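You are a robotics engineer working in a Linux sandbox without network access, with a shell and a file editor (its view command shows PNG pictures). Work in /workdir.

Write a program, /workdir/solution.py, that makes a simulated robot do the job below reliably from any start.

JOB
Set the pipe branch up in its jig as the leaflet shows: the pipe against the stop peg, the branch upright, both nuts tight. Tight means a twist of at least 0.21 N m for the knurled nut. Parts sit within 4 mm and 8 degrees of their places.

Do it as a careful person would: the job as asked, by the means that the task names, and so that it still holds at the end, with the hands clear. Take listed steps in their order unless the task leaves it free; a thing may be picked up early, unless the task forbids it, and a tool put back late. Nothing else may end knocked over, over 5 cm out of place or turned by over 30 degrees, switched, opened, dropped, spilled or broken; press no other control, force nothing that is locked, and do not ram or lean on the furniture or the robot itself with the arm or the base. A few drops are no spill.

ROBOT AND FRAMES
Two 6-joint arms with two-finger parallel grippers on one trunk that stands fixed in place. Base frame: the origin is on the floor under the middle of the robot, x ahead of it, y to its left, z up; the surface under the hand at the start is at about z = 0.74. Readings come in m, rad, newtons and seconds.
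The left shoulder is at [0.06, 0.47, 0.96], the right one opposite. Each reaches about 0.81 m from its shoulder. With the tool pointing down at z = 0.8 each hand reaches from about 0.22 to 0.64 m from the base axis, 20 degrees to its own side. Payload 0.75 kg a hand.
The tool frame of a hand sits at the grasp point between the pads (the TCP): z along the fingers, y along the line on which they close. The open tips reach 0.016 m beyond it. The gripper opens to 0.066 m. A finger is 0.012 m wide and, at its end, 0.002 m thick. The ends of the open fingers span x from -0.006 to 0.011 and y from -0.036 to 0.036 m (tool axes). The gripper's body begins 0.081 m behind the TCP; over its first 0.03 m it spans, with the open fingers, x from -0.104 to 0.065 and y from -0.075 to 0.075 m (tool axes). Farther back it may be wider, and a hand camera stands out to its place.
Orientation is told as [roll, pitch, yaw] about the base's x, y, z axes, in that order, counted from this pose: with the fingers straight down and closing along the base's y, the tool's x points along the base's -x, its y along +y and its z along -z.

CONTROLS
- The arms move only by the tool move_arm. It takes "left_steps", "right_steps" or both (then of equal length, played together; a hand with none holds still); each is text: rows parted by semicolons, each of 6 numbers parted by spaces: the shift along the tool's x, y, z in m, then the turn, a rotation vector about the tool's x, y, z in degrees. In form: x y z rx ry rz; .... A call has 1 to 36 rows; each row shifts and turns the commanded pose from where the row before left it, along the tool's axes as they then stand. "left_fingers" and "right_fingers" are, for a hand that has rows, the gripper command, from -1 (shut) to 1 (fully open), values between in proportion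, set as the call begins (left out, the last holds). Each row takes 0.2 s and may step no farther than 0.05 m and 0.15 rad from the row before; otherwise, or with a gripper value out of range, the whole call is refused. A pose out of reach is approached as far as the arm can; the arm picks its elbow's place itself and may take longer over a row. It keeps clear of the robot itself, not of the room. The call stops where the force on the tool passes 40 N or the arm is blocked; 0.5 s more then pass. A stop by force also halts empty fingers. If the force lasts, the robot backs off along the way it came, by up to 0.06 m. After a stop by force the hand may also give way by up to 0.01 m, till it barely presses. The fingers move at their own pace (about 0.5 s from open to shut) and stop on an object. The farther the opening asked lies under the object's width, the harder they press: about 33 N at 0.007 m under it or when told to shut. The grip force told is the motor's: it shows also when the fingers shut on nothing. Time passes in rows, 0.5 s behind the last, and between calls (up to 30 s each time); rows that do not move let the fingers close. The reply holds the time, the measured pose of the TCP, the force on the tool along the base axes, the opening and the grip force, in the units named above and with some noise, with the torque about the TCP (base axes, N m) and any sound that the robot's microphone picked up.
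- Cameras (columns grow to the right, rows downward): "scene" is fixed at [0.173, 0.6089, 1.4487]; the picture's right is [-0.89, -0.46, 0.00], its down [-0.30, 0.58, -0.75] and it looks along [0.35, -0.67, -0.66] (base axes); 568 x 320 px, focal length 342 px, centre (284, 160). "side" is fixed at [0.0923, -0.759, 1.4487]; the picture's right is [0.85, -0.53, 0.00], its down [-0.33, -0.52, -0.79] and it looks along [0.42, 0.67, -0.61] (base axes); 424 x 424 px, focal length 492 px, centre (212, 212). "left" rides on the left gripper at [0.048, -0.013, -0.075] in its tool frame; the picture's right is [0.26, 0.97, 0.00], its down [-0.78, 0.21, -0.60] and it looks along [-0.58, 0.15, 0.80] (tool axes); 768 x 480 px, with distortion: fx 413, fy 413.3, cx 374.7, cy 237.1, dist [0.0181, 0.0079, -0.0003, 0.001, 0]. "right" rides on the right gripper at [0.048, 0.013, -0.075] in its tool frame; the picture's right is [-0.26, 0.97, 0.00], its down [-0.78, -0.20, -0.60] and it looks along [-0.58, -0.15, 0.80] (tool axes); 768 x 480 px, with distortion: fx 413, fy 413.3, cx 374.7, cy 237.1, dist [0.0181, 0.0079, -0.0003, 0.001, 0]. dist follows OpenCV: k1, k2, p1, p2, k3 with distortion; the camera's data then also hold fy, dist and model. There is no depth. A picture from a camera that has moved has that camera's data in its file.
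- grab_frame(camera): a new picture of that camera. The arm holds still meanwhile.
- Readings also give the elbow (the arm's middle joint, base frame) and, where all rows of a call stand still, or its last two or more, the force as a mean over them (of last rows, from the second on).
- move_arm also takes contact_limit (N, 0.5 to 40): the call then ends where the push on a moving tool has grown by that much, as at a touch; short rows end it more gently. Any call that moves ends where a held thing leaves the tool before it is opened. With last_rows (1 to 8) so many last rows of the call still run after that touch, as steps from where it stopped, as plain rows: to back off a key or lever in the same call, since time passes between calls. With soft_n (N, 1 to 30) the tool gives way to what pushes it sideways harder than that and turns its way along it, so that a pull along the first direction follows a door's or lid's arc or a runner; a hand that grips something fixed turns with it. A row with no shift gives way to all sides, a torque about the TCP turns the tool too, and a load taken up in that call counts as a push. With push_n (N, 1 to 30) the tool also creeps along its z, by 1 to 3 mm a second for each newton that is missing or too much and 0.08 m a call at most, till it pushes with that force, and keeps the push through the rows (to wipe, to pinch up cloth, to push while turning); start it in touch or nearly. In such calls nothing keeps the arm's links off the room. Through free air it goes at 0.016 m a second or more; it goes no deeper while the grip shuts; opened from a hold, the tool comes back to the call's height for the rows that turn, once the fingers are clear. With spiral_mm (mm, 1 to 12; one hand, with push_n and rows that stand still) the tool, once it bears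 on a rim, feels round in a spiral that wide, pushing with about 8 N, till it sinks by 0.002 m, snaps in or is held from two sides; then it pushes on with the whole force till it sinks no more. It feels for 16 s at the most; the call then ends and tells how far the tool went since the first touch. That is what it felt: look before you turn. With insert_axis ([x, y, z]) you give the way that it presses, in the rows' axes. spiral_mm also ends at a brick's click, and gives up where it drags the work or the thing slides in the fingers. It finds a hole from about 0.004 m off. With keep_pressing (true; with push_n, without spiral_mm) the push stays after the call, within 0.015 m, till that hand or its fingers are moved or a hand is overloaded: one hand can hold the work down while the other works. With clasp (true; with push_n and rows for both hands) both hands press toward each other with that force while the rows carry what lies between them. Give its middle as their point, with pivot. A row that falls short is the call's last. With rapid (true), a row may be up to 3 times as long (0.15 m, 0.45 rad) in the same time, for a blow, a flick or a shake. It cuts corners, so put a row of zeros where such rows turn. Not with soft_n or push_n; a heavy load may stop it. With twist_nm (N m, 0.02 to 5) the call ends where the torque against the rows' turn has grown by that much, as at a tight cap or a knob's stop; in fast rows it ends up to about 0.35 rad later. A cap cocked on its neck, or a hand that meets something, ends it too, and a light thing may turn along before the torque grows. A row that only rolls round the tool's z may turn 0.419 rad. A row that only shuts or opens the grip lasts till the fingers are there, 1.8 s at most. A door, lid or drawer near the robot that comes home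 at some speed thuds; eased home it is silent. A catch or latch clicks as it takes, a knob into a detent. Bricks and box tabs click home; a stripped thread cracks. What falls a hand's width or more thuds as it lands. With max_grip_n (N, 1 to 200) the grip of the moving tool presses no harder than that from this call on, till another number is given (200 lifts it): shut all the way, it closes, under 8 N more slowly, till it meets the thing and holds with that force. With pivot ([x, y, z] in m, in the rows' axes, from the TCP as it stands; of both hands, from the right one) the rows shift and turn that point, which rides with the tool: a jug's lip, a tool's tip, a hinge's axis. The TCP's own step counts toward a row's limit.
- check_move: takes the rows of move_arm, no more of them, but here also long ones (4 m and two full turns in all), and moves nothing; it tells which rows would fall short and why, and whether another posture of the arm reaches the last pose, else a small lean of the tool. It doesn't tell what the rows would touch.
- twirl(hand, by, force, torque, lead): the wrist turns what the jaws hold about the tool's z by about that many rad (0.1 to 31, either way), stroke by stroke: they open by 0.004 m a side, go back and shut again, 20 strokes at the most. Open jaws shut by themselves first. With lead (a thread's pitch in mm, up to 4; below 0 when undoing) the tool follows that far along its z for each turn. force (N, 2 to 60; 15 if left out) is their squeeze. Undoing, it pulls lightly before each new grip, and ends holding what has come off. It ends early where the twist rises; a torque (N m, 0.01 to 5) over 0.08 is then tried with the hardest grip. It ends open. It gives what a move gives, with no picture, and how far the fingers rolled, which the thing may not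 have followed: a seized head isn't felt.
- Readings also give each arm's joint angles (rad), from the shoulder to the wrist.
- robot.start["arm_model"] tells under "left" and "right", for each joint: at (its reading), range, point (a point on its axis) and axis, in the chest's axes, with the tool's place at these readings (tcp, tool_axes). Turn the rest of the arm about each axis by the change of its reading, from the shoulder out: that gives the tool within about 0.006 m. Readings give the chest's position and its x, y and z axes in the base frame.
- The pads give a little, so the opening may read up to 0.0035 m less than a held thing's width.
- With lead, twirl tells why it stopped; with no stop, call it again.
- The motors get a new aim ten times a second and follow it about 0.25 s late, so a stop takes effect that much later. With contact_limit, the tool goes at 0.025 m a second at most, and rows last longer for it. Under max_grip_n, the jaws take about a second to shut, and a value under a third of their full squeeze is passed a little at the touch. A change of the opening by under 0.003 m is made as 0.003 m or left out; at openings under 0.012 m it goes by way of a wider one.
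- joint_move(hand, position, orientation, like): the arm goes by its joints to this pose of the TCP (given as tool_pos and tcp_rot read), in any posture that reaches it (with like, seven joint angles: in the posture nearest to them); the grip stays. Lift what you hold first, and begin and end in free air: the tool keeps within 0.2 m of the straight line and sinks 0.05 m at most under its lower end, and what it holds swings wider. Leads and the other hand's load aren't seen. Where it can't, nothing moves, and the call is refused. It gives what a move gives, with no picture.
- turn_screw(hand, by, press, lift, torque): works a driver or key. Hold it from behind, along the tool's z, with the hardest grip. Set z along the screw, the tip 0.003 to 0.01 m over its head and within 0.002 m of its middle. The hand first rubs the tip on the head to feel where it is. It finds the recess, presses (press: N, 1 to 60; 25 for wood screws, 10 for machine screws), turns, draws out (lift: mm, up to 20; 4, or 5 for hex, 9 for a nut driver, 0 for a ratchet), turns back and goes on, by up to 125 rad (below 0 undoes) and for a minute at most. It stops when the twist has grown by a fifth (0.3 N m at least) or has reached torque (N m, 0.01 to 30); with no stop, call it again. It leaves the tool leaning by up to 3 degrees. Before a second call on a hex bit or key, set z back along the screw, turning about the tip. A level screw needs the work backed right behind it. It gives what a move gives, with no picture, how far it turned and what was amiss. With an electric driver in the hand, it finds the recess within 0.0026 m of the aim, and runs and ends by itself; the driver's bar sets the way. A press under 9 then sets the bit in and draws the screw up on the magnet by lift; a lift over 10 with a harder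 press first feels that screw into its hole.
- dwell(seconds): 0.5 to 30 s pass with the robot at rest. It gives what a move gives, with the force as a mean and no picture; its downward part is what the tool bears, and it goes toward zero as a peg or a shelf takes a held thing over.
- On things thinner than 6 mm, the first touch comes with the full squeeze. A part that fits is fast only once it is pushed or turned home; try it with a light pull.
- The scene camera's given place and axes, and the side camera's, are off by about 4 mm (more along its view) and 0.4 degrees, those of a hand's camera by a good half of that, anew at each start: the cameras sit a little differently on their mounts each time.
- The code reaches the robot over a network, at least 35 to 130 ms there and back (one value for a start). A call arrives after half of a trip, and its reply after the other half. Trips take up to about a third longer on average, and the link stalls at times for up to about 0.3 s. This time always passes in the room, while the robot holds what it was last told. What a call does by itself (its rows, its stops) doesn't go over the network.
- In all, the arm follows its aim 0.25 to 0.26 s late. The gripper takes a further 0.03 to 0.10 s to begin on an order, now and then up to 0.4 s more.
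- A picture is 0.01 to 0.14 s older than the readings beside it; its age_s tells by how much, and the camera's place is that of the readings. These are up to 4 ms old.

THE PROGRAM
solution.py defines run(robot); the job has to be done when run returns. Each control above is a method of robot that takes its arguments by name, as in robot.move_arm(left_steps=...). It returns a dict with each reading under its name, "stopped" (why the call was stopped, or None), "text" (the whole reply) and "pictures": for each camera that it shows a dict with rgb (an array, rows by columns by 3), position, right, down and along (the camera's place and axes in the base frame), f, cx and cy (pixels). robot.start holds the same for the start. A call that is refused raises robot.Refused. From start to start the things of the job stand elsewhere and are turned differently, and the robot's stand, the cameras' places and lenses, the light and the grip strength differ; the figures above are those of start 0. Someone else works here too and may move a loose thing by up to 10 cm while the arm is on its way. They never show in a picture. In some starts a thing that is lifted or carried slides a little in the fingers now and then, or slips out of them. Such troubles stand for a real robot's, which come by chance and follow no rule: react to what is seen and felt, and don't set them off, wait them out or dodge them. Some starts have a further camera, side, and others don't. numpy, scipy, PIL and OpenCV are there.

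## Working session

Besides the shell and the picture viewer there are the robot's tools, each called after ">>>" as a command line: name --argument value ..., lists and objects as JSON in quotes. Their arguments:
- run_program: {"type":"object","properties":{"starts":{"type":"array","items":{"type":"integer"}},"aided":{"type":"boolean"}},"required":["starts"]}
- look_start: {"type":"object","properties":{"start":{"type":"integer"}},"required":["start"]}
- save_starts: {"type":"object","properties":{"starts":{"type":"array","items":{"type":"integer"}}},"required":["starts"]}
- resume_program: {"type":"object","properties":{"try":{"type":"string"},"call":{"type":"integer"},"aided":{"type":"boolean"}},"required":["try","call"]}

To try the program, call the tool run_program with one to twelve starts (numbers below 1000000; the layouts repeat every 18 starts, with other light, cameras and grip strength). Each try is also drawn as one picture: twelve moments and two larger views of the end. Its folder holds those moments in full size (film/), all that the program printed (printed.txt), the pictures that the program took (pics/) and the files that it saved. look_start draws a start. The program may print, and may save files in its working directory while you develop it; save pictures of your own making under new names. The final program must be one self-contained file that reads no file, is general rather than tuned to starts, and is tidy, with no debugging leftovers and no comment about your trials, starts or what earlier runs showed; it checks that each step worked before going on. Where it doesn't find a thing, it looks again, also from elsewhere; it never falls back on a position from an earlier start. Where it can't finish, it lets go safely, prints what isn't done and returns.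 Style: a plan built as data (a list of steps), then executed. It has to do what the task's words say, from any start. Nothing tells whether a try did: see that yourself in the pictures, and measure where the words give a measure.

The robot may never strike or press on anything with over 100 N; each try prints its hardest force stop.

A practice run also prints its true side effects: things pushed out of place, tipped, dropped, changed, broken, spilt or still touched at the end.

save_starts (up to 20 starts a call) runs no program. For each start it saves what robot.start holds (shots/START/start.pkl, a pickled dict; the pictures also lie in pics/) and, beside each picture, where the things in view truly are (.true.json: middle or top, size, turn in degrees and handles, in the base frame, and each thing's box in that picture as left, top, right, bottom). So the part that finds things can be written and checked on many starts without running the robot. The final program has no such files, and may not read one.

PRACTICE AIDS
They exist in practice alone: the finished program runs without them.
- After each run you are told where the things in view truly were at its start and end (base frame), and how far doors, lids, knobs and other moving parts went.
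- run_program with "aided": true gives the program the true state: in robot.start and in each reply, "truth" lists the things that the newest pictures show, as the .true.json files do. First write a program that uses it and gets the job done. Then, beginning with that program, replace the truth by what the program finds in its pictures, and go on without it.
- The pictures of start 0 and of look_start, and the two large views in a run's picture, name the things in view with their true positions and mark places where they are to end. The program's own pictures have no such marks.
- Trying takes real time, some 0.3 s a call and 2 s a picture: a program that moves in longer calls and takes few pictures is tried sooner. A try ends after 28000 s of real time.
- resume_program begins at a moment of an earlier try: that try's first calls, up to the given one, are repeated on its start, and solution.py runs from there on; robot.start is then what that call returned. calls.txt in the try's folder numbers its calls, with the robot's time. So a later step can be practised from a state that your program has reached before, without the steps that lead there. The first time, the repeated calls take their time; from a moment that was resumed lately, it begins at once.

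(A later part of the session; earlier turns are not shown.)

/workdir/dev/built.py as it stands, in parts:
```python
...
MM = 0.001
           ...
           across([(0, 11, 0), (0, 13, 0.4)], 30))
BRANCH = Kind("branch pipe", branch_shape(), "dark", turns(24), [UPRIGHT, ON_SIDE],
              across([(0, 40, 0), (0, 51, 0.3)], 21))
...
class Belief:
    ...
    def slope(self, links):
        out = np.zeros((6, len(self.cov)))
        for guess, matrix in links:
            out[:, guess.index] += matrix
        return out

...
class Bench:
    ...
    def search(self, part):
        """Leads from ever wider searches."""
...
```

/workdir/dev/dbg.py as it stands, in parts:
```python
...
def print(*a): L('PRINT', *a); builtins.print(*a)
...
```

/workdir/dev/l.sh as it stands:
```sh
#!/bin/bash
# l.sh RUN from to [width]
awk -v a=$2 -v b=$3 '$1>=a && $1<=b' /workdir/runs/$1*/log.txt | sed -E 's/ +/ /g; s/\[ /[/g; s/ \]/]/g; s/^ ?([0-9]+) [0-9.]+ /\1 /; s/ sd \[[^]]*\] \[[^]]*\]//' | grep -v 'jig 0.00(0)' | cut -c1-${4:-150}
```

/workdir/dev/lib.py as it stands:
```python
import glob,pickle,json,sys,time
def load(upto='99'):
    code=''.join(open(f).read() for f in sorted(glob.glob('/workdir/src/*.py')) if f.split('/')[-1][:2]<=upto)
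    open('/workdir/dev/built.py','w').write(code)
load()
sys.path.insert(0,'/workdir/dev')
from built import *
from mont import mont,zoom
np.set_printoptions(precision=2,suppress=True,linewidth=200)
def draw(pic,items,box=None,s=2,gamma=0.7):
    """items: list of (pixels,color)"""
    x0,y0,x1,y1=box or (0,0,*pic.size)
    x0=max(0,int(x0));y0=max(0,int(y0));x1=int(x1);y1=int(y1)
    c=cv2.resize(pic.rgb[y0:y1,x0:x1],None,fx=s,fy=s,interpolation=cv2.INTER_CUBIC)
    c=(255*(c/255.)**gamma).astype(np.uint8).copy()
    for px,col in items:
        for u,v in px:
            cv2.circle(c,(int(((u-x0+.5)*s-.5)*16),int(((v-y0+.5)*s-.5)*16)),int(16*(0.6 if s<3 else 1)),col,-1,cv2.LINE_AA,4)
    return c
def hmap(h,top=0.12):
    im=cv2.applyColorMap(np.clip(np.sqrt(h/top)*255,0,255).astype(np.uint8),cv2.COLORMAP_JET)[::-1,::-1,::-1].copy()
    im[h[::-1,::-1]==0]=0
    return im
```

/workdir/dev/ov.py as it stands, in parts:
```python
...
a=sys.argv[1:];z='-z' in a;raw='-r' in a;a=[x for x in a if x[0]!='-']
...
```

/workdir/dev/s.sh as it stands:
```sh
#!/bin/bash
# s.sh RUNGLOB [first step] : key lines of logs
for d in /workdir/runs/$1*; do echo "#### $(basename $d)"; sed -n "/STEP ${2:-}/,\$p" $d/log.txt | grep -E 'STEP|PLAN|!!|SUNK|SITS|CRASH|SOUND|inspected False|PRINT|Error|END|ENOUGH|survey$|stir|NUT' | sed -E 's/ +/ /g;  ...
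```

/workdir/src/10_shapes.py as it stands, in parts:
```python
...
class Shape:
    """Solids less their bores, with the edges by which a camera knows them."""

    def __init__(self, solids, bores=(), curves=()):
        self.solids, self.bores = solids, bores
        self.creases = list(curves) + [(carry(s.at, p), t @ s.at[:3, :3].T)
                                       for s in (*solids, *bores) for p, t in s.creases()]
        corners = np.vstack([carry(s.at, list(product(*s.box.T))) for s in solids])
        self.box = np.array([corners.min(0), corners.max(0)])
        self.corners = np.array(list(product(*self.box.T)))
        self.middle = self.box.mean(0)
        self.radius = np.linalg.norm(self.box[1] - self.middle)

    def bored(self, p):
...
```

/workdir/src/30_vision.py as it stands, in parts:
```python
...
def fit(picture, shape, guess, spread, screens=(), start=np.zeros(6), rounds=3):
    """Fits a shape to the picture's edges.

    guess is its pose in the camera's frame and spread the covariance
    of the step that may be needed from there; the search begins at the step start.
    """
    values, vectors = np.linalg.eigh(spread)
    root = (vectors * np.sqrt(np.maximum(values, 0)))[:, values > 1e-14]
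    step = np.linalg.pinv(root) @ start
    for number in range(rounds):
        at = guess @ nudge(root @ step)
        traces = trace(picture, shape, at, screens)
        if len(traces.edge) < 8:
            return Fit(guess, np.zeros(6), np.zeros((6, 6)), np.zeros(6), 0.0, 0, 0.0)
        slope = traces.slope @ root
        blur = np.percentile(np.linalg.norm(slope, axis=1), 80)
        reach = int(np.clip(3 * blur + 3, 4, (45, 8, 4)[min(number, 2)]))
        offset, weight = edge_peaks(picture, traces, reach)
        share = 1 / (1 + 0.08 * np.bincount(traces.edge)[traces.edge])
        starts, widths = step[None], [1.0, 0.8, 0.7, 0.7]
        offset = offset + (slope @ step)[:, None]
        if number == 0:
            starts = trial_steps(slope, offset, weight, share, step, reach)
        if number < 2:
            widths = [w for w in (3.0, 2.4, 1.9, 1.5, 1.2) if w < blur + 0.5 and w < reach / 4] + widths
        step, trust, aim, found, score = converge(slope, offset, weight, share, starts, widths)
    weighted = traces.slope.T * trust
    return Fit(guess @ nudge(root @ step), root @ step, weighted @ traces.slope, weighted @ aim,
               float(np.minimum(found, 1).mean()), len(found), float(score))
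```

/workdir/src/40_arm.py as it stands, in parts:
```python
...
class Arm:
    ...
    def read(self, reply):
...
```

```bash
cd /workdir && grep -E 'NUT|PLAN|load' runs/026_start4/log.txt | sed -E 's/ +/ /g; s/\[ /[/g; s/array//' | cut -c1-190; dev/l.sh 026_start0 38 60 | grep -v inch; python dev/ov.py 026_start0 41 43 50 51 -z 2>&1 | tail -1
```

```text
 37 57.0 PLAN left final False cost 8.2 w 30 pick [57.1 273.9 10.2] tilt8 roll-0 put [-160. -40. 11.] tilt8 roll0 goal [-160. -40. 0.] h-15.0 l0.0
 48 73.3 load [60.1 273.8 44.6] h0.5 l3.6 | truth knurled nut [60. 274. 54.] err [0.6 -0.4 -1.4] yaw 176.0 tilt 1
 50 77.9 load [-160.2 -39.8 25.7] h-14.9 l0.4 | truth knurled nut [-161. -40. 35.] err [0.8 0.2 -1.3] yaw 160.0 tilt 4
 54 82.6 load [-160.8 -40.4 8.6] h-15.0 l0.4 | truth knurled nut [-162. -41. 18.] err [1.2 0.6 -1.4] yaw 160.0 tilt 4
 70 104.0 PLAN right final True cost 3.5 w 30 pick [-159.1 -41.9 11.2] tilt38 roll-0 put [36.1 -60. 101.2] tilt38 roll0 goal [36.1 -60. 88.2] h45.0 l0.0
 82 126.7 load [-158.9 -41.8 42.4] h-15.7 l2.6 | truth knurled nut [-159. -42. 51.] err [0.5 0.3 -0.6] yaw 161.0 tilt 0
 84 131.2 load [35.9 -62.5 133.3] h45.0 l0.2 | truth knurled nut [35. -63. 142.] err [0.9 0.5 -0.7] yaw -138.0 tilt 2
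 90 138.7 load [35.4 -59.8 117. ] h45.1 l0.3 | truth knurled nut [34. -61. 126.] err [1.5 1.3 -1. ] yaw -138.0 tilt 2
 94 144.1 NUT [35.6 -60.3 106.6] h45.3 l0.3
 95 145.1 NUT [36. -59.8 106.8] h45.4 l0.0
 96 146.0 NUT [36. -59.7 106.4] h45.4 l0.1
 97 147.0 NUT [36.5 -59. 106. ] h45.3 l0.4
 98 148.0 NUT [36.1 -59.1 104.3] h45.5 l0.3
 99 148.9 NUT [35.8 -59.1 102.1] h45.4 l0.5
 100 149.9 NUT [35.6 -59. 101.1] h45.4 l0.6
 101 150.9 NUT [36.7 -59.8 100.6] h45.4 l0.8
 102 151.9 NUT [36.8 -59.8 99.4] h45.2 l0.9
 103 152.8 NUT [35.8 -59.1 97. ] h45.2 l1.0
 104 153.8 NUT [36.8 -59.8 96.2] h45.1 l1.1
 105 154.8 NUT [36.7 -59. 96. ] h45.1 l1.4
 106 154.8 load [36.7 -59.8 96.4] h45.1 l1.2 | truth knurled nut [36. -60. 105.] err [0.7 0.4 -0.6] yaw -141.0 tilt 0
 106 154.8 NUT truth [(([36., -60., 105.]), -141.0, 0)]
 107 159.9 NUT wind -75 rows 19 err [-1.9 1. -0.1] [0.4 0.2 -0.1] lag [3. 3.1 8.6] F [-9.4 -9.7 2.5] M [9. 6. 7.] w 28.3 None
 108 159.9 load [35.9 -60.1 96.4] h-30.0 l1.9 | truth knurled nut [36. -60. 104.] err [0.2 -0.1 0.4] yaw 137.0 tilt 0
 108 159.9 NUT truth [(([36., -60., 104.]), 137.0, 0)] [35.9 -60.1 96.4] h-30.0 l1.9
 109 165.1 NUT wind 75 rows 18 err [-0.3 0.1 0.4] [-0.3 0.1 0.2] lag [3.4 0.9 11. ] F [-4.2 -2. 1. ] M [-5. -2. 4.] w 46.3 None
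 110 165.1 NUT truth [(([36., -60., 104.]), 137.0, 0)] [36.2 -60.3 96.3] h-30.0 l2.2
 111 170.2 NUT wind -75 rows 18 err [-1.4 0.5 0.8] [0.2 -0.3 0.2] lag [2.4 3.1 8.8] F [-5.3 -6.7 1.3] M [10. 4. 9.] w 28.7 None
 112 174.9 NUT wind 75 rows 18 err [-0. -1.1 0.2] [-0.4 -0.1 0.1] lag [3.9 1.9 11.3] F [-7.2 -4.2 0.5] M [-1. -7. -3.] w 45.6 None
 113 174.9 NUT truth [(([36., -60., 104.]), 66.0, 0)] [36.1 -60.5 96.2] h-30.0 l2.2
 114 179.9 NUT wind -75 rows 18 err [-2.2 1.5 0.4] [0.2 0.2 0.3] lag [2.5 3.2 9.4] F [-8.2 -8.9 1.8] M [-3. -8. 1.] w 28.4 None
 115 184.7 NUT wind 75 rows 18 err [0. -1.1 0.4] [-0.3 -0. -0. ] lag [3.7 1.8 10.6] F [-6.5 -4.1 0.3] M [1. -8. -1.] w 46.4 None
 116 184.7 NUT truth [(([36., -60., 104.]), -13.0, 0)] [36.1 -60.5 95.9] h-30.0 l2.3
 120 192.3 NUT wind -75 rows 18 err [-2.1 1.3 -1.7] [0.1 0.3 0. ] lag [2.9 2.9 10.9] F [-6.9 -7.8 0.7] M [7. 7. 5.] w 28.4 None
 121 197.1 NUT wind 75 rows 18 err [0.3 -0.3 2. ] [-0.3 -0.2 -0. ] lag [3.6 1.4 10.3] F [-6.3 -3.8 0.2] M [1. -10. -9.] w 46.4 None
 122 197.1 NUT truth [(([36., -60., 104.]), -78.0, 0)] [36.1 -60.5 95.7] h-30.0 l2.4
 123 202.2 NUT wind -75 rows 18 err [-1.3 1.7 2.6] [0.3 -0.1 0.2] lag [1.4 2.8 7.6] F [-7. -8.1 2.5] M [9. -3. 8.] w 28.9 None
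 124 206.9 NUT wind 75 rows 18 err [-0.8 -0.7 1.2] [-0.3 -0.1 0.2] lag [4.3 1.6 10.3] F [-6.2 -3.3 1.2] M [-1. -8. -1.] w 45.9 None
 125 206.9 NUT truth [(([36., -60., 103.]), -155.0, 0)] [36. -60.5 95.5] h-30.0 l2.4
 126 212.0 NUT wind -75 rows 18 err [-1.3 1.1 1.3] [0.2 -0.1 0.9] lag [2.3 2.8 8. ] F [-5.1 -7.1 1.4] M [-7. -1. 11.] w 28.3 None
 127 216.7 NUT wind 75 rows 18 err [0.4 -0.7 1.3] [-0.3 -0.1 -0. ] lag [3.7 1.9 10.8] F [-6.8 -3.9 0.7] M [-2. -6. -4.] w 46.3 None
 128 216.7 NUT truth [(([36., -60., 103.]), 134.0, 0)] [36. -60.5 95.2] h-30.0 l2.4
 129 221.8 NUT wind -75 rows 18 err [-1.5 1.1 2.3] [0.2 0. 0. ] lag [3. 2.6 8.5] F [-9.1 -9.8 2.6] M [13. -2. 4.] w 29.0 None
 130 226.5 NUT wind 75 rows 18 err [0. -0.8 0.3] [-0.1 -0.2 -0.1] lag [3.8 1.6 10.9] F [-6.7 -4.6 0.4] M [2. -9. -3.] w 46.0 None
 131 226.5 NUT truth [(([36., -60., 103.]), 59.0, 0)] [36.1 -60.5 95. ] h-30.0 l2.3
 132 231.6 NUT wind -75 rows 18 err [-1.4 1.3 1.3] [0.1 -0.1 0.3] lag [2.3 2.5 8.7] F [-7.7 -8. 1.6] M [0. -4. 5.] w 28.3 None
 133 236.4 NUT wind 75 rows 18 err [-0.1 -0.8 0.7] [-0.3 -0.2 0.2] lag [3.9 1.9 11.2] F [-6.4 -4. 1.4] M [-1. -7. -4.] w 46.3 None
 134 236.4 NUT truth [(([36., -60., 103.]), -16.0, 0)] [36.1 -60.5 94.7] h-30.0 l2.4
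 135 241.4 NUT wind -75 rows 18 err [-2.4 1.1 1. ] [0.1 0. 0.3] lag [3.3 2.6 8.6] F [-8. -9.3 1.3] M [1. -7. 11.] w 29.0 None
 136 246.2 NUT wind 75 rows 18 err [0.1 -0.3 1.5] [0. -0.4 0.2] lag [3.9 1.7 10.8] F [-6.8 -4.7 0.5] M [1. -9. -4.] w 46.0 None
 137 246.2 NUT truth [(([36., -60., 102.]), -89.0, 0)] [36.1 -60.5 94.4] h-30.0 l2.3
 138 251.3 NUT wind -75 rows 18 err [-2.1 1.6 0.4] [0.1 0.1 0.6] lag [2.7 2.4 9.2] F [-7.8 -7.7 1.6] M [-3. -12. 5.] w 28.3 None
 139 255.9 NUT wind 75 rows 18 err [0.3 -0.3 1.4] [-0.2 -0.1 -0.2] lag [3.7 1.3 10.9] F [-7.3 -5. 0.1] M [1. -12. -7.] w 46.3 None
 140 255.9 NUT truth [(([36., -60., 102.]), -164.0, 0)] [36. -60.5 94.2] h-30.0 l2.4
 141 260.9 NUT wind -75 rows 18 err [-1.9 1.3 1.8] [0.1 0.1 0.2] lag [3.3 2.2 8.7] F [-9.3 -8.7 3.5] M [6. 2. 6.] w 28.9 None
38 go left [-61.3 241.7 80.7] tilt0 roll0 -> [-61. 242. 81.] tilt0 roll-0 lag [3.8 -3.2 4.5] F [-3.7 4.5 -0.8] w 44.0 q [38.7 29. 93.9 3.6 55. -5.9]
39 [39] jig 0.72(290) step [-1.5 0.1 0.] [-0. 0.2 -0.]
39 [39] nut 0.57(192) step [-0.1 0.4 0.] [-0.2 0.2 -0.] -> [-60.9 242.2 -0.2] h0.0 l0.0
40 glide to [-60.9 242.2 40.8] tilt0 roll-0 -> [-60.8 242.9 39.5] tilt0 roll-0 lag [0.9 -0.3 2.1] F [0. 0.1 1.8] w 44.0
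41 [41] jig 0.69(215) step [-0.7 0.1 0.1] [-0.1 0.1 0.]
41 [41] nut 0.42(236) step [0.1 0.1 -0.1] [0. -0.2 0.] -> [-60.7 242.3 -0.2] h0.0 l0.1
41 creep to [-60.7 242.3 10.8] tilt0 roll0
46 crept True
47 fingers 0 -> [-61.4 240.6 8.8] tilt1 roll-0 lag [3.5 -3.1 4.8] F [-1.4 2.6 3.2] w 28.4
48 glide to [-61.4 240.6 53.8] tilt1 roll-0 -> [-61.7 241.8 52.8] tilt1 roll-0 lag [8.7 -7.8 24.9] F [-0.5 0.7 -3.3] w 28.4
49 [49] jig 0.68(196) step [-0.5 0.1 0.2] [0. 0.1 -0.]
49 [49] nut 0.30(243) step [0.2 0.8 1.] [1. -1. -0.1] -> [-62.5 242.5 44.] h-0.2 l1.1
49 load [-62.5 242.5 44.] h-0.2 l1.1 | truth knurled nut [-63. 242. 52.] err [0.5 0.4 -0.] yaw -35.0 tilt 0
49 SET_DOWN
49 BRING
50 go left [-139.8 58.7 34.7] tilt1 roll-1 -> [-140.3 58. 34.3] tilt1 roll-1 lag [-0.8 -2.2 4.] F [1.1 -1.1 0.7] w 28.4 q [59. 50.4 63.3 4.9 64.7 -0.9
51 [51] jig 0.70(249) step [-1.5 0.4 -0.1] [0. 0.1 -0.1]
51 [51] nut 0.26(247) step [-0. 0.1 0.3] [0.3 -0.4 0.] -> [-140.1 58. 25.4] h-14.6 l0.1
52 [52] jig 0.70(248) step [-0. -0. 0.] [-0. 0. -0.]
52 [52] nut 0.26(247) step [-0.1 0.2 0.5] [0.3 -0.6 0.1] -> [-140.1 58. 25.3] h-14.6 l0.1
52 !! look_at_load: the nut is not to be seen in the fingers
52 !! bring: the nut is not to be seen in the fingers
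52 !! set_down: the nut is not to be seen in the fingers
52 RECOVER
53 fingers None -> [-139.6 58.2 33.1] tilt1 roll-1 lag [-0.6 -2.4 4.6] F [0.3 -1.1 0.7] w 28.4
54 glide to [-139.6 58.2 63.1] tilt1 roll-1 -> [-140.4 57.6 63.] tilt2 roll-1 lag [4. -8.8 32.9] F [0.7 -1.5 -3.5] w 28.4
54 SET_DOWN
54 BRING
55 go left [-60.6 240.6 34.4] tilt1 roll-1 -> [-59.8 242. 33.7] tilt1 roll-1 lag [1. -0.2 1.2] F [0.9 -0.5 0.5] w 28.4 q [38.3 34.7 94.4 4.6 49.5 -7.5
56 [56] jig 0.74(140) step [0.3 -0.3 -0.4] [-0. 0.1 0.1]
56 [56] nut 0.28(245) step [0.1 0.2 -0.] [0.6 -0.5 -0.1] -> [-60.8 242.4 25.5] h-0.4 l0.3
57 [57] jig 0.74(137) step [0.2 -0.2 0.1] [-0. 0. 0.1]
57 [57] nut 0.29(245) step [0. 0.1 0.2] [0.5 -0.4 -0.] -> [-60.8 242.5 25.3] h-0.4 l0.4
57 !! look_at_load: the nut is not to be seen in the fingers
57 !! bring: the nut is not to be seen in the fingers
57 !! set_down: the nut is not to be seen in the fingers
57 !! recover: the nut is not to be seen in the fingers
57 CRASH Traceback (most recent call last):
57 real 79 s, cpu 14 s
KeyError: 43
```

```bash
cd /workdir && python dev/ov.py 026_start0 41 51 -z && cp v/a.png v/b.png && python dev/ov.py 026_start4 90 140 -z && python -c "
import cv2,numpy as np
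cv2.imwrite('v/a.png',np.vstack([cv2.imread('v/b.png'),cv2.imread('v/a.png')]))"
```

```text
(no output)
```

View /workdir/v/a.png

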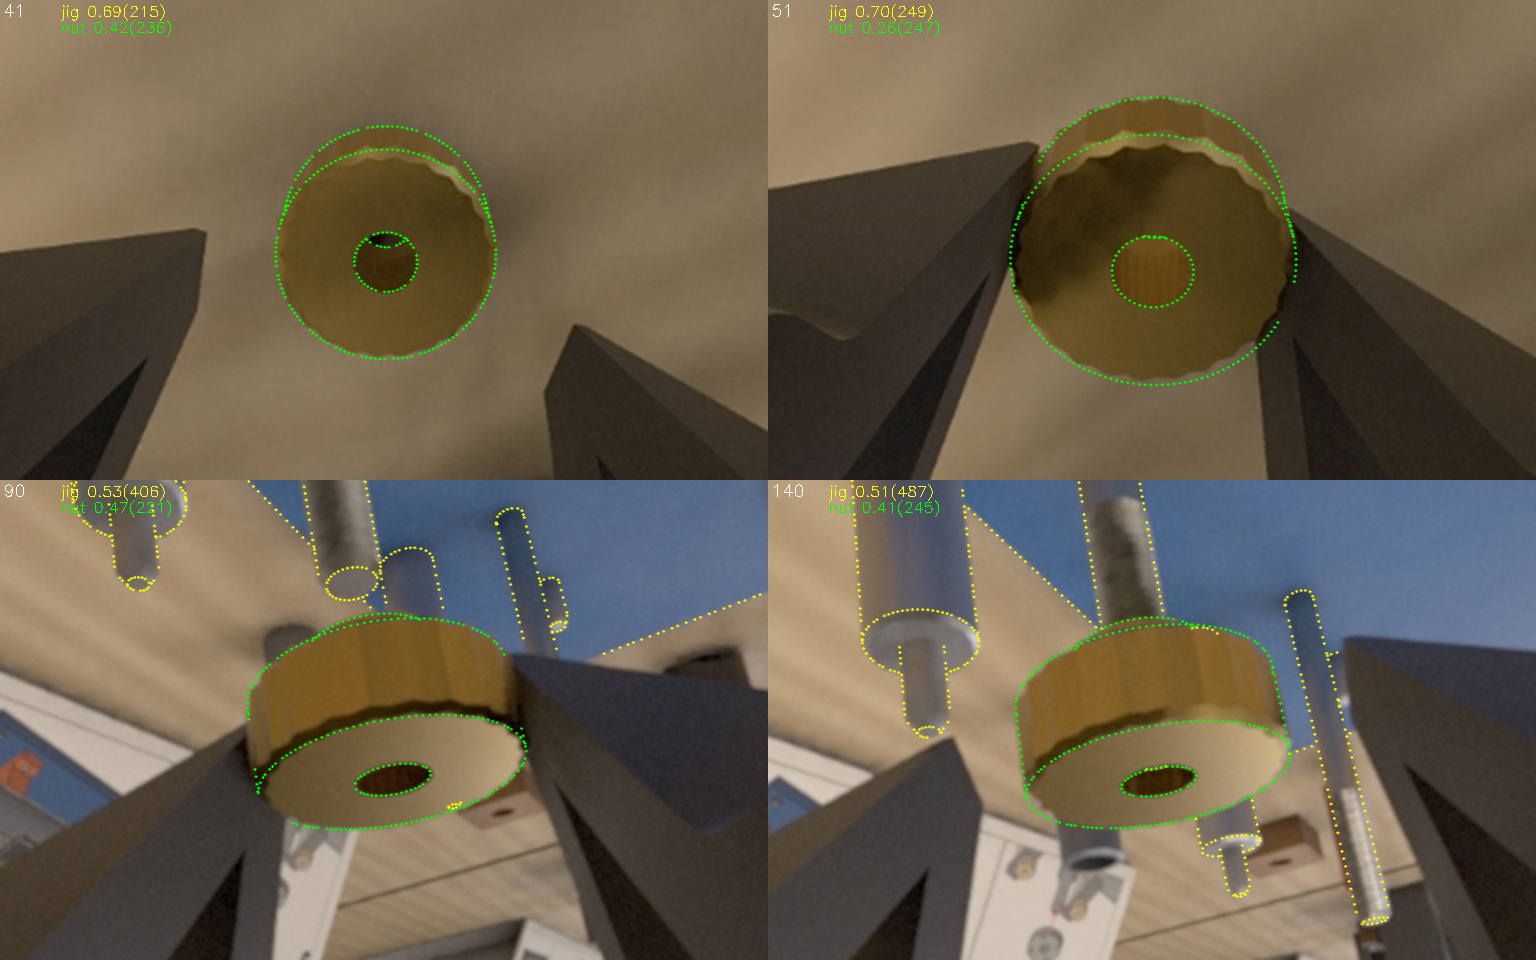

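```bash
cd /workdir && dev/s.sh 024_start2 4 | head -60; grep -E 'saddle|branch pipe' runs/024_start2/log.txt | grep -E '^\s*[0-9]+ +[0-9.]+ +\[' | awk '{print $3,$4,$5,$6}' | sed 's/ step//; s/branch pipe/B/; s/saddle/S/' | head -70 | tr '\n' ';'
```

```text
#### 024_start2
318 STEP 4 saddle
322 PLAN right final True cost 1.4 w 34 pick [-111.6 12.4 18.2] tilt22 roll1 put [-0.4 -1.9 90.2] tilt23 roll0
361 SUNK 0.1
368 SITS False [-0.1 0.7 70.9] h90.8 l3.2 T[0. 1. 86.] yaw -92.0 tilt 0
372 PLAN right final True cost 1.1 w 34 pick [0.8 1.6 89.5] tilt27 roll0 put [-0.3 -1.9 89.4] tilt30 roll-0
384 !! look_at_load: the saddle is not to be seen in the fingers
409 SUNK 0.2
417 PLAN left final True cost 1.3 w 34 pick [0.9 3. 89.8] tilt30 roll-3 put [-0.3 -1.9 89.4] tilt30 roll0
481 SUNK 8.1
534 SUNK 7.5
582 SUNK 7.5
584 !! insert: the saddle does not go into its place
596 SUNK 0.7
604 PLAN right final True cost 1.5 w 34 pick [1.2 2.6 89.8] tilt29 roll1 put [-0.2 -2. 89.5] tilt30 roll-1
652 SUNK -1.8
654 !! look_at_load: the saddle is not to be seen in the fingers
679 SUNK 0.8
687 PLAN right final True cost 2.0 w 34 pick [0.9 4.7 89.6] tilt29 roll-0 put [-0.2 -1.9 89.6] tilt30 roll1
772 SUNK 0.0
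778 SITS False [0.5 1.1 71.1] h89.9 l0.6 T[0. 1. 86.] yaw -93.0 tilt 0
782 PLAN right final True cost 1.9 w 34 pick [0.4 1.6 89.7] tilt22 roll1 put [-0.3 -1.9 89.6] tilt23 roll0
842 SUNK -0.1
848 SITS True [0.1 -1.5 71.5] h90.0 l1.1 T[0. -2. 86.] yaw -95.0 tilt 1
848 STEP 5 right strap
852 PLAN right final False cost 8.4 w 22 pick [47.7 -228. 8.3] tilt0 roll-0 put [-204. -126.9 9.5] tilt0 roll0
878 SUNK 0.9
886 PLAN right final True cost 2.2 w 22 pick [-196.3 -111.1 10.8] tilt23 roll-1 put [25.6 -60. 89.4] tilt22 roll0
930 SUNK 0.0
936 SITS True [33.5 -59.4 77.5] h-1.0 l1.1 T[34. -59. 84.] yaw -91.0 tilt 0
936 STEP 6 left strap
940 PLAN right final False cost 8.8 w 22 pick [-100.8 -305.6 8.7] tilt8 roll-0 put [-168. 0. 9.5] tilt8 roll0
966 SUNK 0.4
974 PLAN left final True cost 2.8 w 22 pick [-167.6 0.2 10.8] tilt30 roll-0 put [25.6 60. 89.4] tilt30 roll0
1010 SUNK -0.0
1016 SITS True [34.6 59.4 78.3] h0.5 l0.5 T[34. 59. 84.] yaw -90.0 tilt 0
1016 STEP 7 branch pipe
1020 PLAN left final True cost 2.0 w 21 pick [157.2 217.3 39.6] tilt30 roll-0 put [-0.7 -2.4 128. ] tilt30 roll1
1057 SUNK -1.5
1059 !! look_at_load: the branch pipe is not to be seen in the fingers
1103 SUNK 0.2
1111 PLAN left final True cost 2.4 w 21 pick [160.6 215.5 50.5] tilt38 roll-0 put [-0.4 -2.5 138.4] tilt37 roll1
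1167 SUNK 12.4
1214 SUNK 14.5
1270 SUNK 13.4
1272 !! insert: the branch pipe does not go into its place
1288 SUNK 0.9
1296 PLAN left final True cost 2.6 w 21 pick [163.6 214.9 40.3] tilt38 roll-0 put [-0.3 -2.4 127.4] tilt37 roll1
1360 SUNK 13.1
1409 SUNK 13.9
1465 SUNK 13.7
1467 !! insert: the branch pipe does not go into its place
1492 SUNK 0.0
1500 PLAN left final True cost 2.7 w 21 pick [166.4 213.2 40.1] tilt30 roll-0 put [-0.3 -2.4 127.4] tilt30 roll1
1561 SUNK 12.7
1606 SUNK 14.0
1652 SUNK 13.5
1654 !! insert: the branch pipe does not go into its place
1682 SUNK 0.0
1690 PLAN left final True cost 2.6 w 21 pick [169.7 211.8 51. ] tilt38 roll-0 put [-0.4 -2.5 138.4] tilt37 roll1
[320] S 0.47(161);[322] S 0.45(162);[320] S 0.54(162);[322] S 0.48(163);[324] S 0.47(252);[326] S 0.50(311);[339] S 0.46(335);[341] S 0.30(331);[346] S 0.32(332);[362] S 0.27(268);[363] S 0.31(289);[368] S 0.51(261);[370] S 0.55(154);[372] S 0.39(152);[370] S 0.54(150);[372] S 0.39(150);[374] S 0.51(246);[376] S 0.45(272);[383] S 0.30(287);[384] S 0.29(316);[388] S 0.33(309);[391] S 0.35(310);[415] S 0.51(156);[417] S 0.39(153);[415] S 0.52(154);[417] S 0.39(153);[420] S 0.36(232);[422] S 0.38(293);[430] S 0.40(303);[432] S 0.38(303);[442] S 0.38(305);[482] S 0.35(299);[485] S 0.36(296);[493] S 0.38(299);[535] S 0.32(298);[538] S 0.38(297);[541] S 0.37(298);[583] S 0.37(299);[588] S 0.38(299);[591] S 0.38(300);[602] S 0.40(156);[604] S 0.55(158);[602] S 0.40(157);[604] S 0.54(152);[607] S 0.36(216);[609] S 0.36(255);[621] S 0.39(302);[623] S 0.36(304);[628] S 0.35(304);[653] S 0.22(248);[654] S 0.28(291);[658] S 0.37(289);[661] S 0.30(283);[685] S 0.47(128);[687] S 0.36(148);[685] S 0.49(130);[687] S 0.37(145);[689] S 0.47(300);[691] S 0.49(354);[711] S 0.36(344);[713] S 0.38(344);[723] S 0.42(344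);[773] S 0.42(353);[778] S 0.47(311);[780] S 0.52(156);[782] S 0.39(145);[780] S 0.53(156);[782] S 0.39(151);[784] S 0.52(281);[786] S 0.55(317);
```

```bash
cd /workdir && grep -E '^\s*(10[2-5][0-9]) ' runs/024_start2/log.txt | grep -E '\] (branch|saddle)' | awk '{print $3,$4,$5,$6}' | tr '\n' ';'; python dev/ov.py 024_start2 326 346 362 368 1058 1059 -z
```

```text
[1018] branch pipe 0.64(119);[1020] branch pipe 0.56(121);[1022] branch pipe 0.65(169);[1024] branch pipe 0.67(226);[1031] branch pipe 0.69(240);[1033] saddle 0.27(54) step;[1033] branch pipe 0.58(241);[1037] saddle 0.39(113) step;[1037] branch pipe 0.61(242);[1058] branch pipe 0.21(202);[1059] branch pipe 0.28(203);
```

View /workdir/v/a.png

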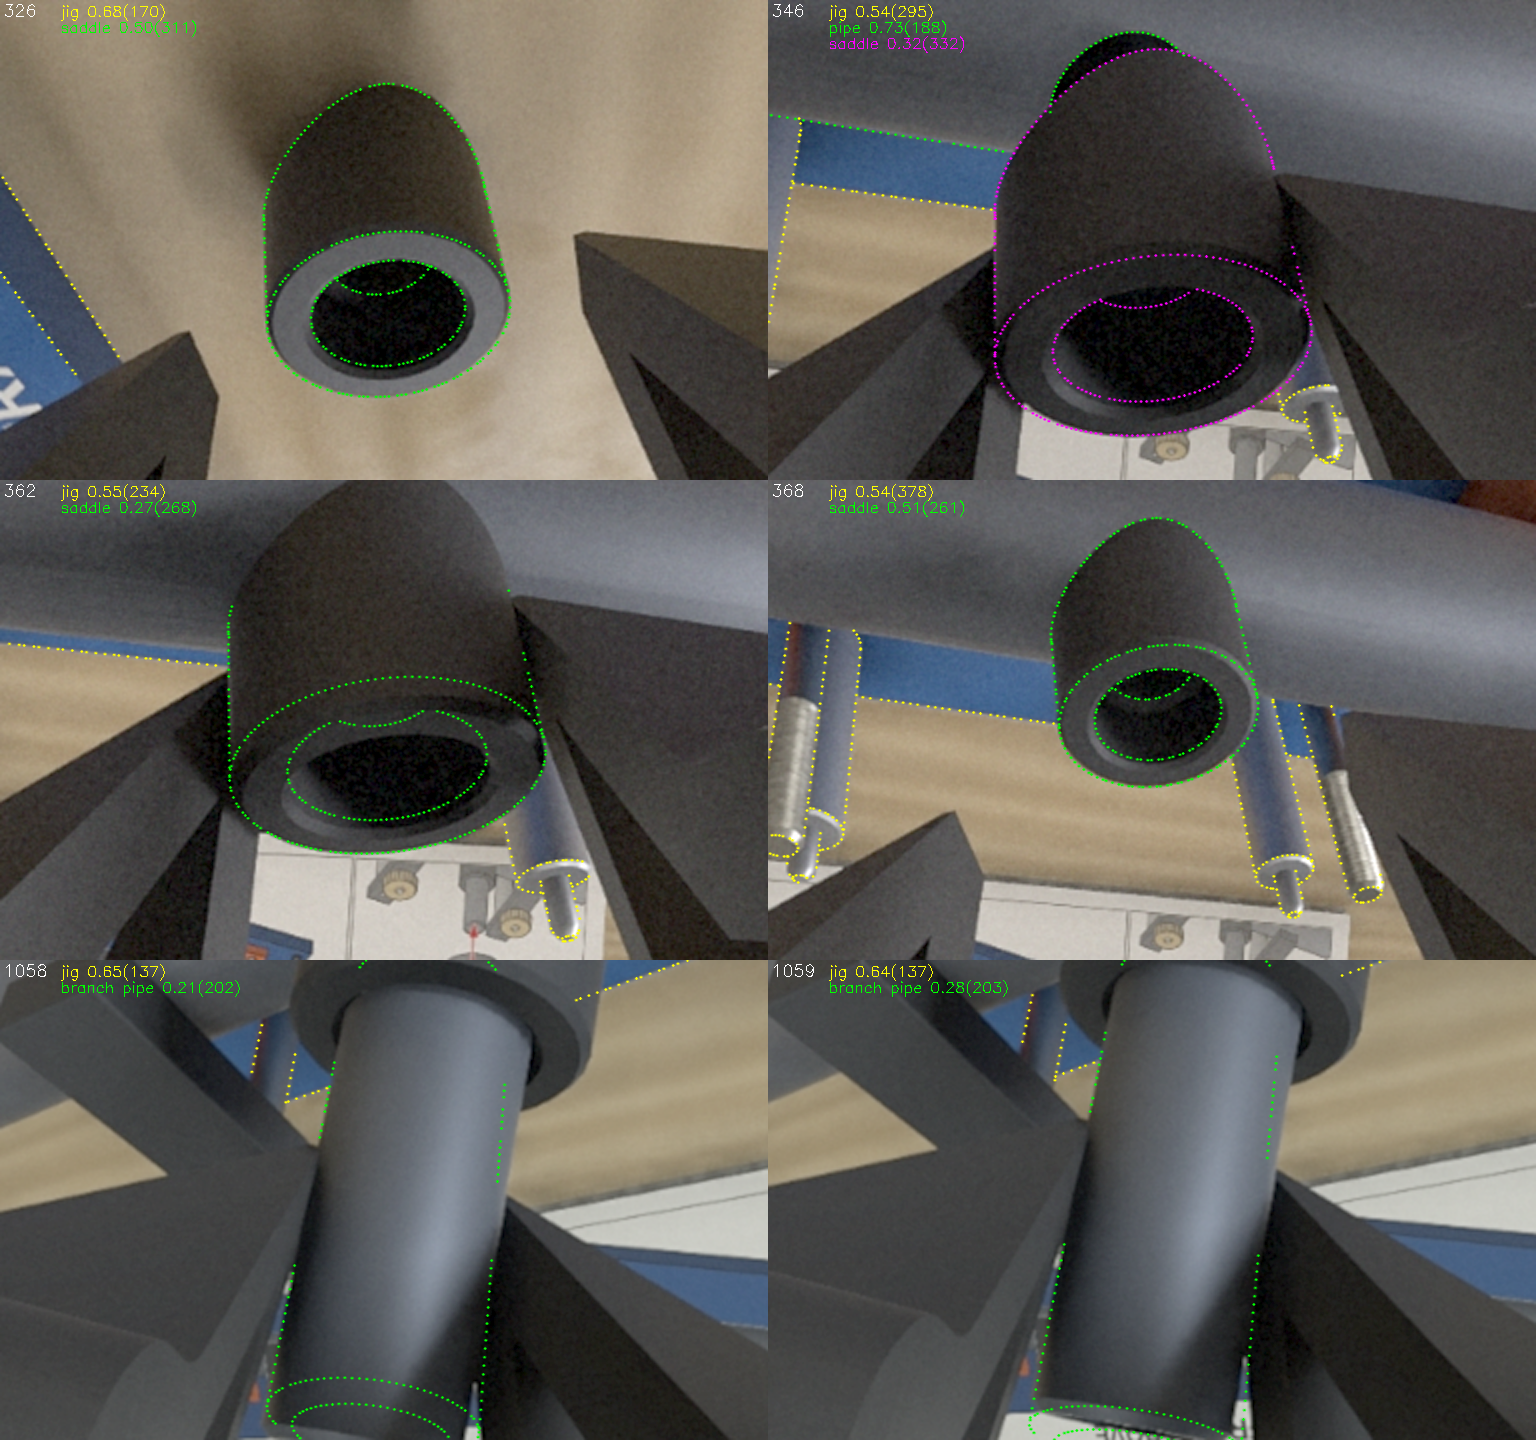

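```bash
cd /workdir && cat > dev/sinks.py <<'E'
import sys,re,glob
for d in sorted(glob.glob(f'/workdir/runs/{sys.argv[1]}*')):
    step='';on=False;ins=False;c=0
    for l in open(d+'/log.txt'):
        if 'STEP' in l: step=l.split('STEP')[1].split('(')[0].strip();c=0
        if 'INSERT' in l: ins=True
        if 'SET_DOWN' in l: ins=False
        if l.strip().endswith('SINK') and ins: on=True;o=[];z0=None
        m=re.search(r'(inch|stir).*-> \[(.*?)\] tilt.* F \[(.*?)\]',l)
        if on and m:
            p=list(map(float,m[2].split()));F=list(map(float,m[3].split()))
            z0=z0 or p
            o.append(('s' if m[1]=='stir' else '')+'%.0f/%.0f'%(p[2]-z0[2],F[2]))
        if 'SUNK' in l and on:
            on=False;c+=1
            if c<=int(sys.argv[2]): print(d[-10:],l.split()[0],step,' '.join(o[:26]),'=>',l.split()[-1])
E
python dev/sinks.py 024_start[28] 1; python dev/sinks.py 022 1
```

```text
024_start2 78 0 right vee block 0/-1 -1/-1 -1/-1 -1/1 -1/2 -1/5 -6/-1 -10/-1 -14/0 -15/8 -15/11 -15/20 => -0.4
024_start2 175 1 left vee block 0/-2 -1/-2 -4/-1 -7/-2 -11/1 -12/5 -12/10 -11/14 -12/21 => -0.6
024_start2 264 2 stop peg 0/0 -2/0 -4/0 -5/1 -6/1 -9/1 -13/2 -17/0 -18/8 -17/16 => -0.7
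024_start2 299 3 pipe 0/-2 -2/-3 -3/-3 -3/6 => 0.3
024_start2 361 4 saddle 0/0 -1/-0 -6/2 -6/0 -6/1 -8/0 -10/3 -12/5 -12/10 -12/12 -13/13 -13/18 => 0.1
024_start2 930 5 right strap 0/1 -1/2 -2/2 -4/1 -7/2 -9/2 -9/1 -11/4 -15/2 -18/2 -21/6 -22/9 -21/13 -20/15 -21/18 => 0.0
024_start2 1010 6 left strap 0/-0 0/0 0/0 -3/-1 -4/0 -6/2 -11/1 -15/0 -17/-1 -23/-0 -26/0 -27/5 -28/14 -27/16 -27/17 => -0.0
024_start2 1057 7 branch pipe 0/1 -1/1 -6/0 -9/5 -8/9 -7/8 -9/14 -8/14 -9/12 -9/14 -10/17 => -1.5
024_start8 78 0 right vee block 0/-3 -1/-2 -2/1 -3/9 -2/7 -2/7 -5/1 -6/0 -7/1 -10/0 -14/2 -17/6 -17/11 -17/10 -17/16 => 0.4
024_start8 144 1 left vee block 0/0 0/5 -1/8 -1/8 -2/6 -2/4 -2/8 -7/-0 -12/-2 -14/4 -14/6 -14/11 -14/17 => -0.7
024_start8 239 2 stop peg 0/-0 0/2 -1/5 -2/10 -2/9 -2/8 -5/1 -7/2 -9/2 -10/1 -13/2 -15/7 -16/10 -17/12 -17/17 => -1.1
024_start8 276 3 pipe 0/-1 0/-2 0/-3 0/-2 0/2 0/8 => 0.4
024_start8 337 4 saddle 0/-1 -0/1 -3/0 -4/0 -5/6 -5/9 -5/13 -6/12 -5/14 -7/16 -8/19 => 0.6
022_start0 79 0 right vee block 0/-2 -1/-1 -2/-0 -3/-1 -6/-2 -10/-1 -13/0 -16/2 -16/10 -16/15 -16/22 => 0.1
022_start0 214 1 left vee block 0/-0 -2/-2 -3/5 -2/8 -2/9 -3/10 -3/10 -2/8 -3/8 -3/8 -5/6 -6/1 -5/-2 -6/1 -9/1 -12/0 -17/1 -17/6 -17/7 -19/14 -18/16 => -1.0
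022_start0 302 2 stop peg 0/1 0/2 -0/11 -1/11 -1/11 -3/2 -4/2 -6/3 -9/4 -12/3 -15/8 -15/14 -15/19 => -2.5
022_start0 355 3 pipe 0/-3 -2/-4 -3/-3 -4/-3 -9/-3 -13/-1 -13/10 -13/11 -14/13 -14/14 -13/20 => 0.5
022_start2 74 0 right vee block 0/-2 -1/-1 -1/-2 -2/-0 -4/-1 -6/-1 -11/-1 -14/-0 -15/6 -15/9 -15/14 -15/19 => 0.0
022_start2 172 1 left vee block 0/-1 -1/-2 -3/-0 -6/-1 -11/-1 -11/4 -12/8 -12/11 -13/17 => -0.7
022_start2 263 2 stop peg 0/-0 -0/1 -2/1 -5/0 -6/2 -11/0 -14/1 -15/8 -16/16 -16/17 => -1.8
022_start2 312 3 pipe 0/-4 0/-4 0/-3 -2/-3 -5/-3 -7/-2 -9/-0 -10/3 -9/6 -11/8 -10/11 -11/14 -11/14 -12/15 -14/16 => -2.3
022_start8 83 0 right vee block 0/1 -0/1 -0/3 -2/-1 -6/-1 -11/-1 -13/3 -14/6 -14/12 -14/15 -14/20 => 0.3
022_start8 141 1 left vee block 0/-1 -1/-2 -4/-2 -8/-0 -12/0 -13/4 -13/9 -13/12 -13/18 => -0.4
022_start8 223 2 stop peg 0/0 -1/0 1/-0 -2/-1 -4/1 -4/8 -4/9 -5/14 -12/1 -15/2 -17/13 -17/17 => -1.2
022_start8 276 3 pipe 0/-3 -1/-3 -2/-2 -5/-3 -7/-3 -9/-2 -12/2 -11/4 -11/8 -11/11 -12/12 -13/15 -13/16 => 0.0
```

```bash
cd /workdir && export OMP_NUM_THREADS=1 && python - <<'E'
p='src/30_vision.py';s=open(p).read()
s=s.replace('''        reach = int(np.clip(3 * blur + 3, 4, (45, 8, 4)[min(number, 2)]))
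''','''        fine = np.hypot(0.65, shape.roughness * np.median(np.linalg.norm(traces.slope[:, :3], axis=1)))
        reach = int(np.clip(3 * blur, 1, (42, 5, 1)[min(number, 2)]) + 4 * fine + 0.5)
''')
s=s.replace("starts, widths = step[None], [1.0, 0.8, 0.7, 0.7]","starts, widths = step[None], [1.4 * fine, 1.15 * fine, fine, fine]")
s=s.replace("widths = [w for w in (3.0, 2.4, 1.9, 1.5, 1.2) if w < blur + 0.5 and w < reach / 4] + widths","widths = [w for w in (3.0, 2.4, 1.9, 1.5, 1.2) if widths[0] < w < min(blur + 0.5, reach / 4)] + widths")
open(p,'w').write(s)
p='src/10_shapes.py';s=open(p).read()
s=s.replace('''    """Solids less their bores, with the edges by which a camera knows them."""

    def __init__(self, solids, bores=(), curves=()):
        self.solids, self.bores = solids, bores
''','''    """Solids less their bores, with the edges by which a camera knows them, true to within the roughness."""

    def __init__(self, solids, bores=(), curves=(), roughness=0.15):
        self.solids, self.bores, self.roughness = solids, bores, roughness * MM
''')
open(p,'w').write(s)
E
cat dev/shapefit.py | head -50
```

```text
from lib import *
from scipy.spatial import cKDTree
def shapefit(build,par,free,obs,spread,iters=6,psig=3.0,verbose=True,minsup=0.0):
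    """build(par,arg)->Shape. obs: dicts pic,arg,group,guess,screens(optional). Groups share one pose step (in the shape frame)."""
    par=dict(par);groups=sorted({o['group'] for o in obs});G=len(groups);n=len(free)
    steps={g:np.zeros(6) for g in groups};p0=np.array([par[k] for k in free],float)
    Pi=np.linalg.inv(spread)
    for g in groups:
        fs=[fit(o['pic'],[(build(par,o.get('arg')),np.eye(4))],o['guess'],spread,o.get('screens',())) for o in obs if o['group']==g]
        steps[g]=max(fs,key=lambda f:f.score).step
    for it in range(iters):
        H=np.zeros((n+6*G,n+6*G));b=np.zeros(n+6*G);cache={};sup=[]
        width=[2.5,1.8,1.3,1.0,0.8,0.7][min(it//2,5)]
        for o in obs:
            a=o.get('arg')
            if a not in cache: cache[a]=[build(par,a)]+[build({**par,k:par[k]+1e-4},a) for k in free]
            sh=cache[a];g=groups.index(o['group']);at=o['guess']@nudge(steps[o['group']])
            t=trace(o['pic'],sh[0],at,o.get('screens',()),spacing=3)
            o['at']=at;o['trace']=t
            if len(t.edge)<8: o['sup']=0;continue
            eye=inverse(at)[:3,3];P=sh[0].edges(eye)[0];idx=cKDTree(P).query(t.points)[1]
            cols=[]
            for s in sh[1:]:
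                Q=s.edges(eye)[0]
                cols.append(((Q-P)[idx]*t.slope[:,:3]).sum(1)/1e-4 if len(Q)==len(P) else np.zeros(len(idx)))
            off,w=edge_peaks(o['pic'],t,8);near=w*np.exp(-.5*(off/width)**2);tot=near.sum(1);aim=(near*off).sum(1)/(tot+1e-9)
            tr=tot/(tot+CLUTTER)/width**2/(1+0.08*np.bincount(t.edge)[t.edge])
            o['sup']=np.minimum(tot,1).mean();sup.append(o['sup']);o['aim']=aim;o['tot']=tot
            if o['sup']<minsup: continue
            J=np.c_[np.array(cols).T.reshape(len(idx),n),t.slope];ix=np.r_[np.arange(n),n+6*g+np.arange(6)].astype(int)
            H[np.ix_(ix,ix)]+=(J.T*tr)@J;b[ix]+=(J.T*tr)@aim
        cur=np.array([par[k] for k in free])
        H[:n,:n]+=np.eye(n)/psig**2;b[:n]+=(p0-cur)/psig**2
        for g,name in enumerate(groups):
            s=slice(n+6*g,n+6*g+6);H[s,s]+=Pi;b[s]-=Pi@steps[name]
        d=np.linalg.solve(H,b)
        for i,k in enumerate(free): par[k]+=d[i]
        for g,name in enumerate(groups): steps[name]=steps[name]+d[n+6*g:n+6*g+6]
    sd=np.sqrt(np.diag(np.linalg.inv(H))[:n])
    if verbose:
        print(' '.join(f'{k}={par[k]:.2f}({s:.2f})' for k,s in zip(free,sd)));print('support',np.array(sup))
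    return par,steps
def cov(t,r): return np.diag(np.r_[np.broadcast_to(t,3)*MM,np.broadcast_to(r,3)*DEG]**2)
def toolpose(r,h): return pose(Rotation.from_euler('xyz',r[h+'_tcp_rot']).as_matrix()@np.diag([-1.,1,-1]),r[h+'_tool_pos'])
def mount(h):
    s=-1 if h=='left' else 1
    R=Rotation.from_matrix(np.array([[-0.256*s,0.9667,0],[-0.7756,-0.2053*s,-0.597],[-0.577,-0.153*s,0.8022]]).T).as_matrix()
    return pose(R,(0.048,0.013*s,-0.075))
```

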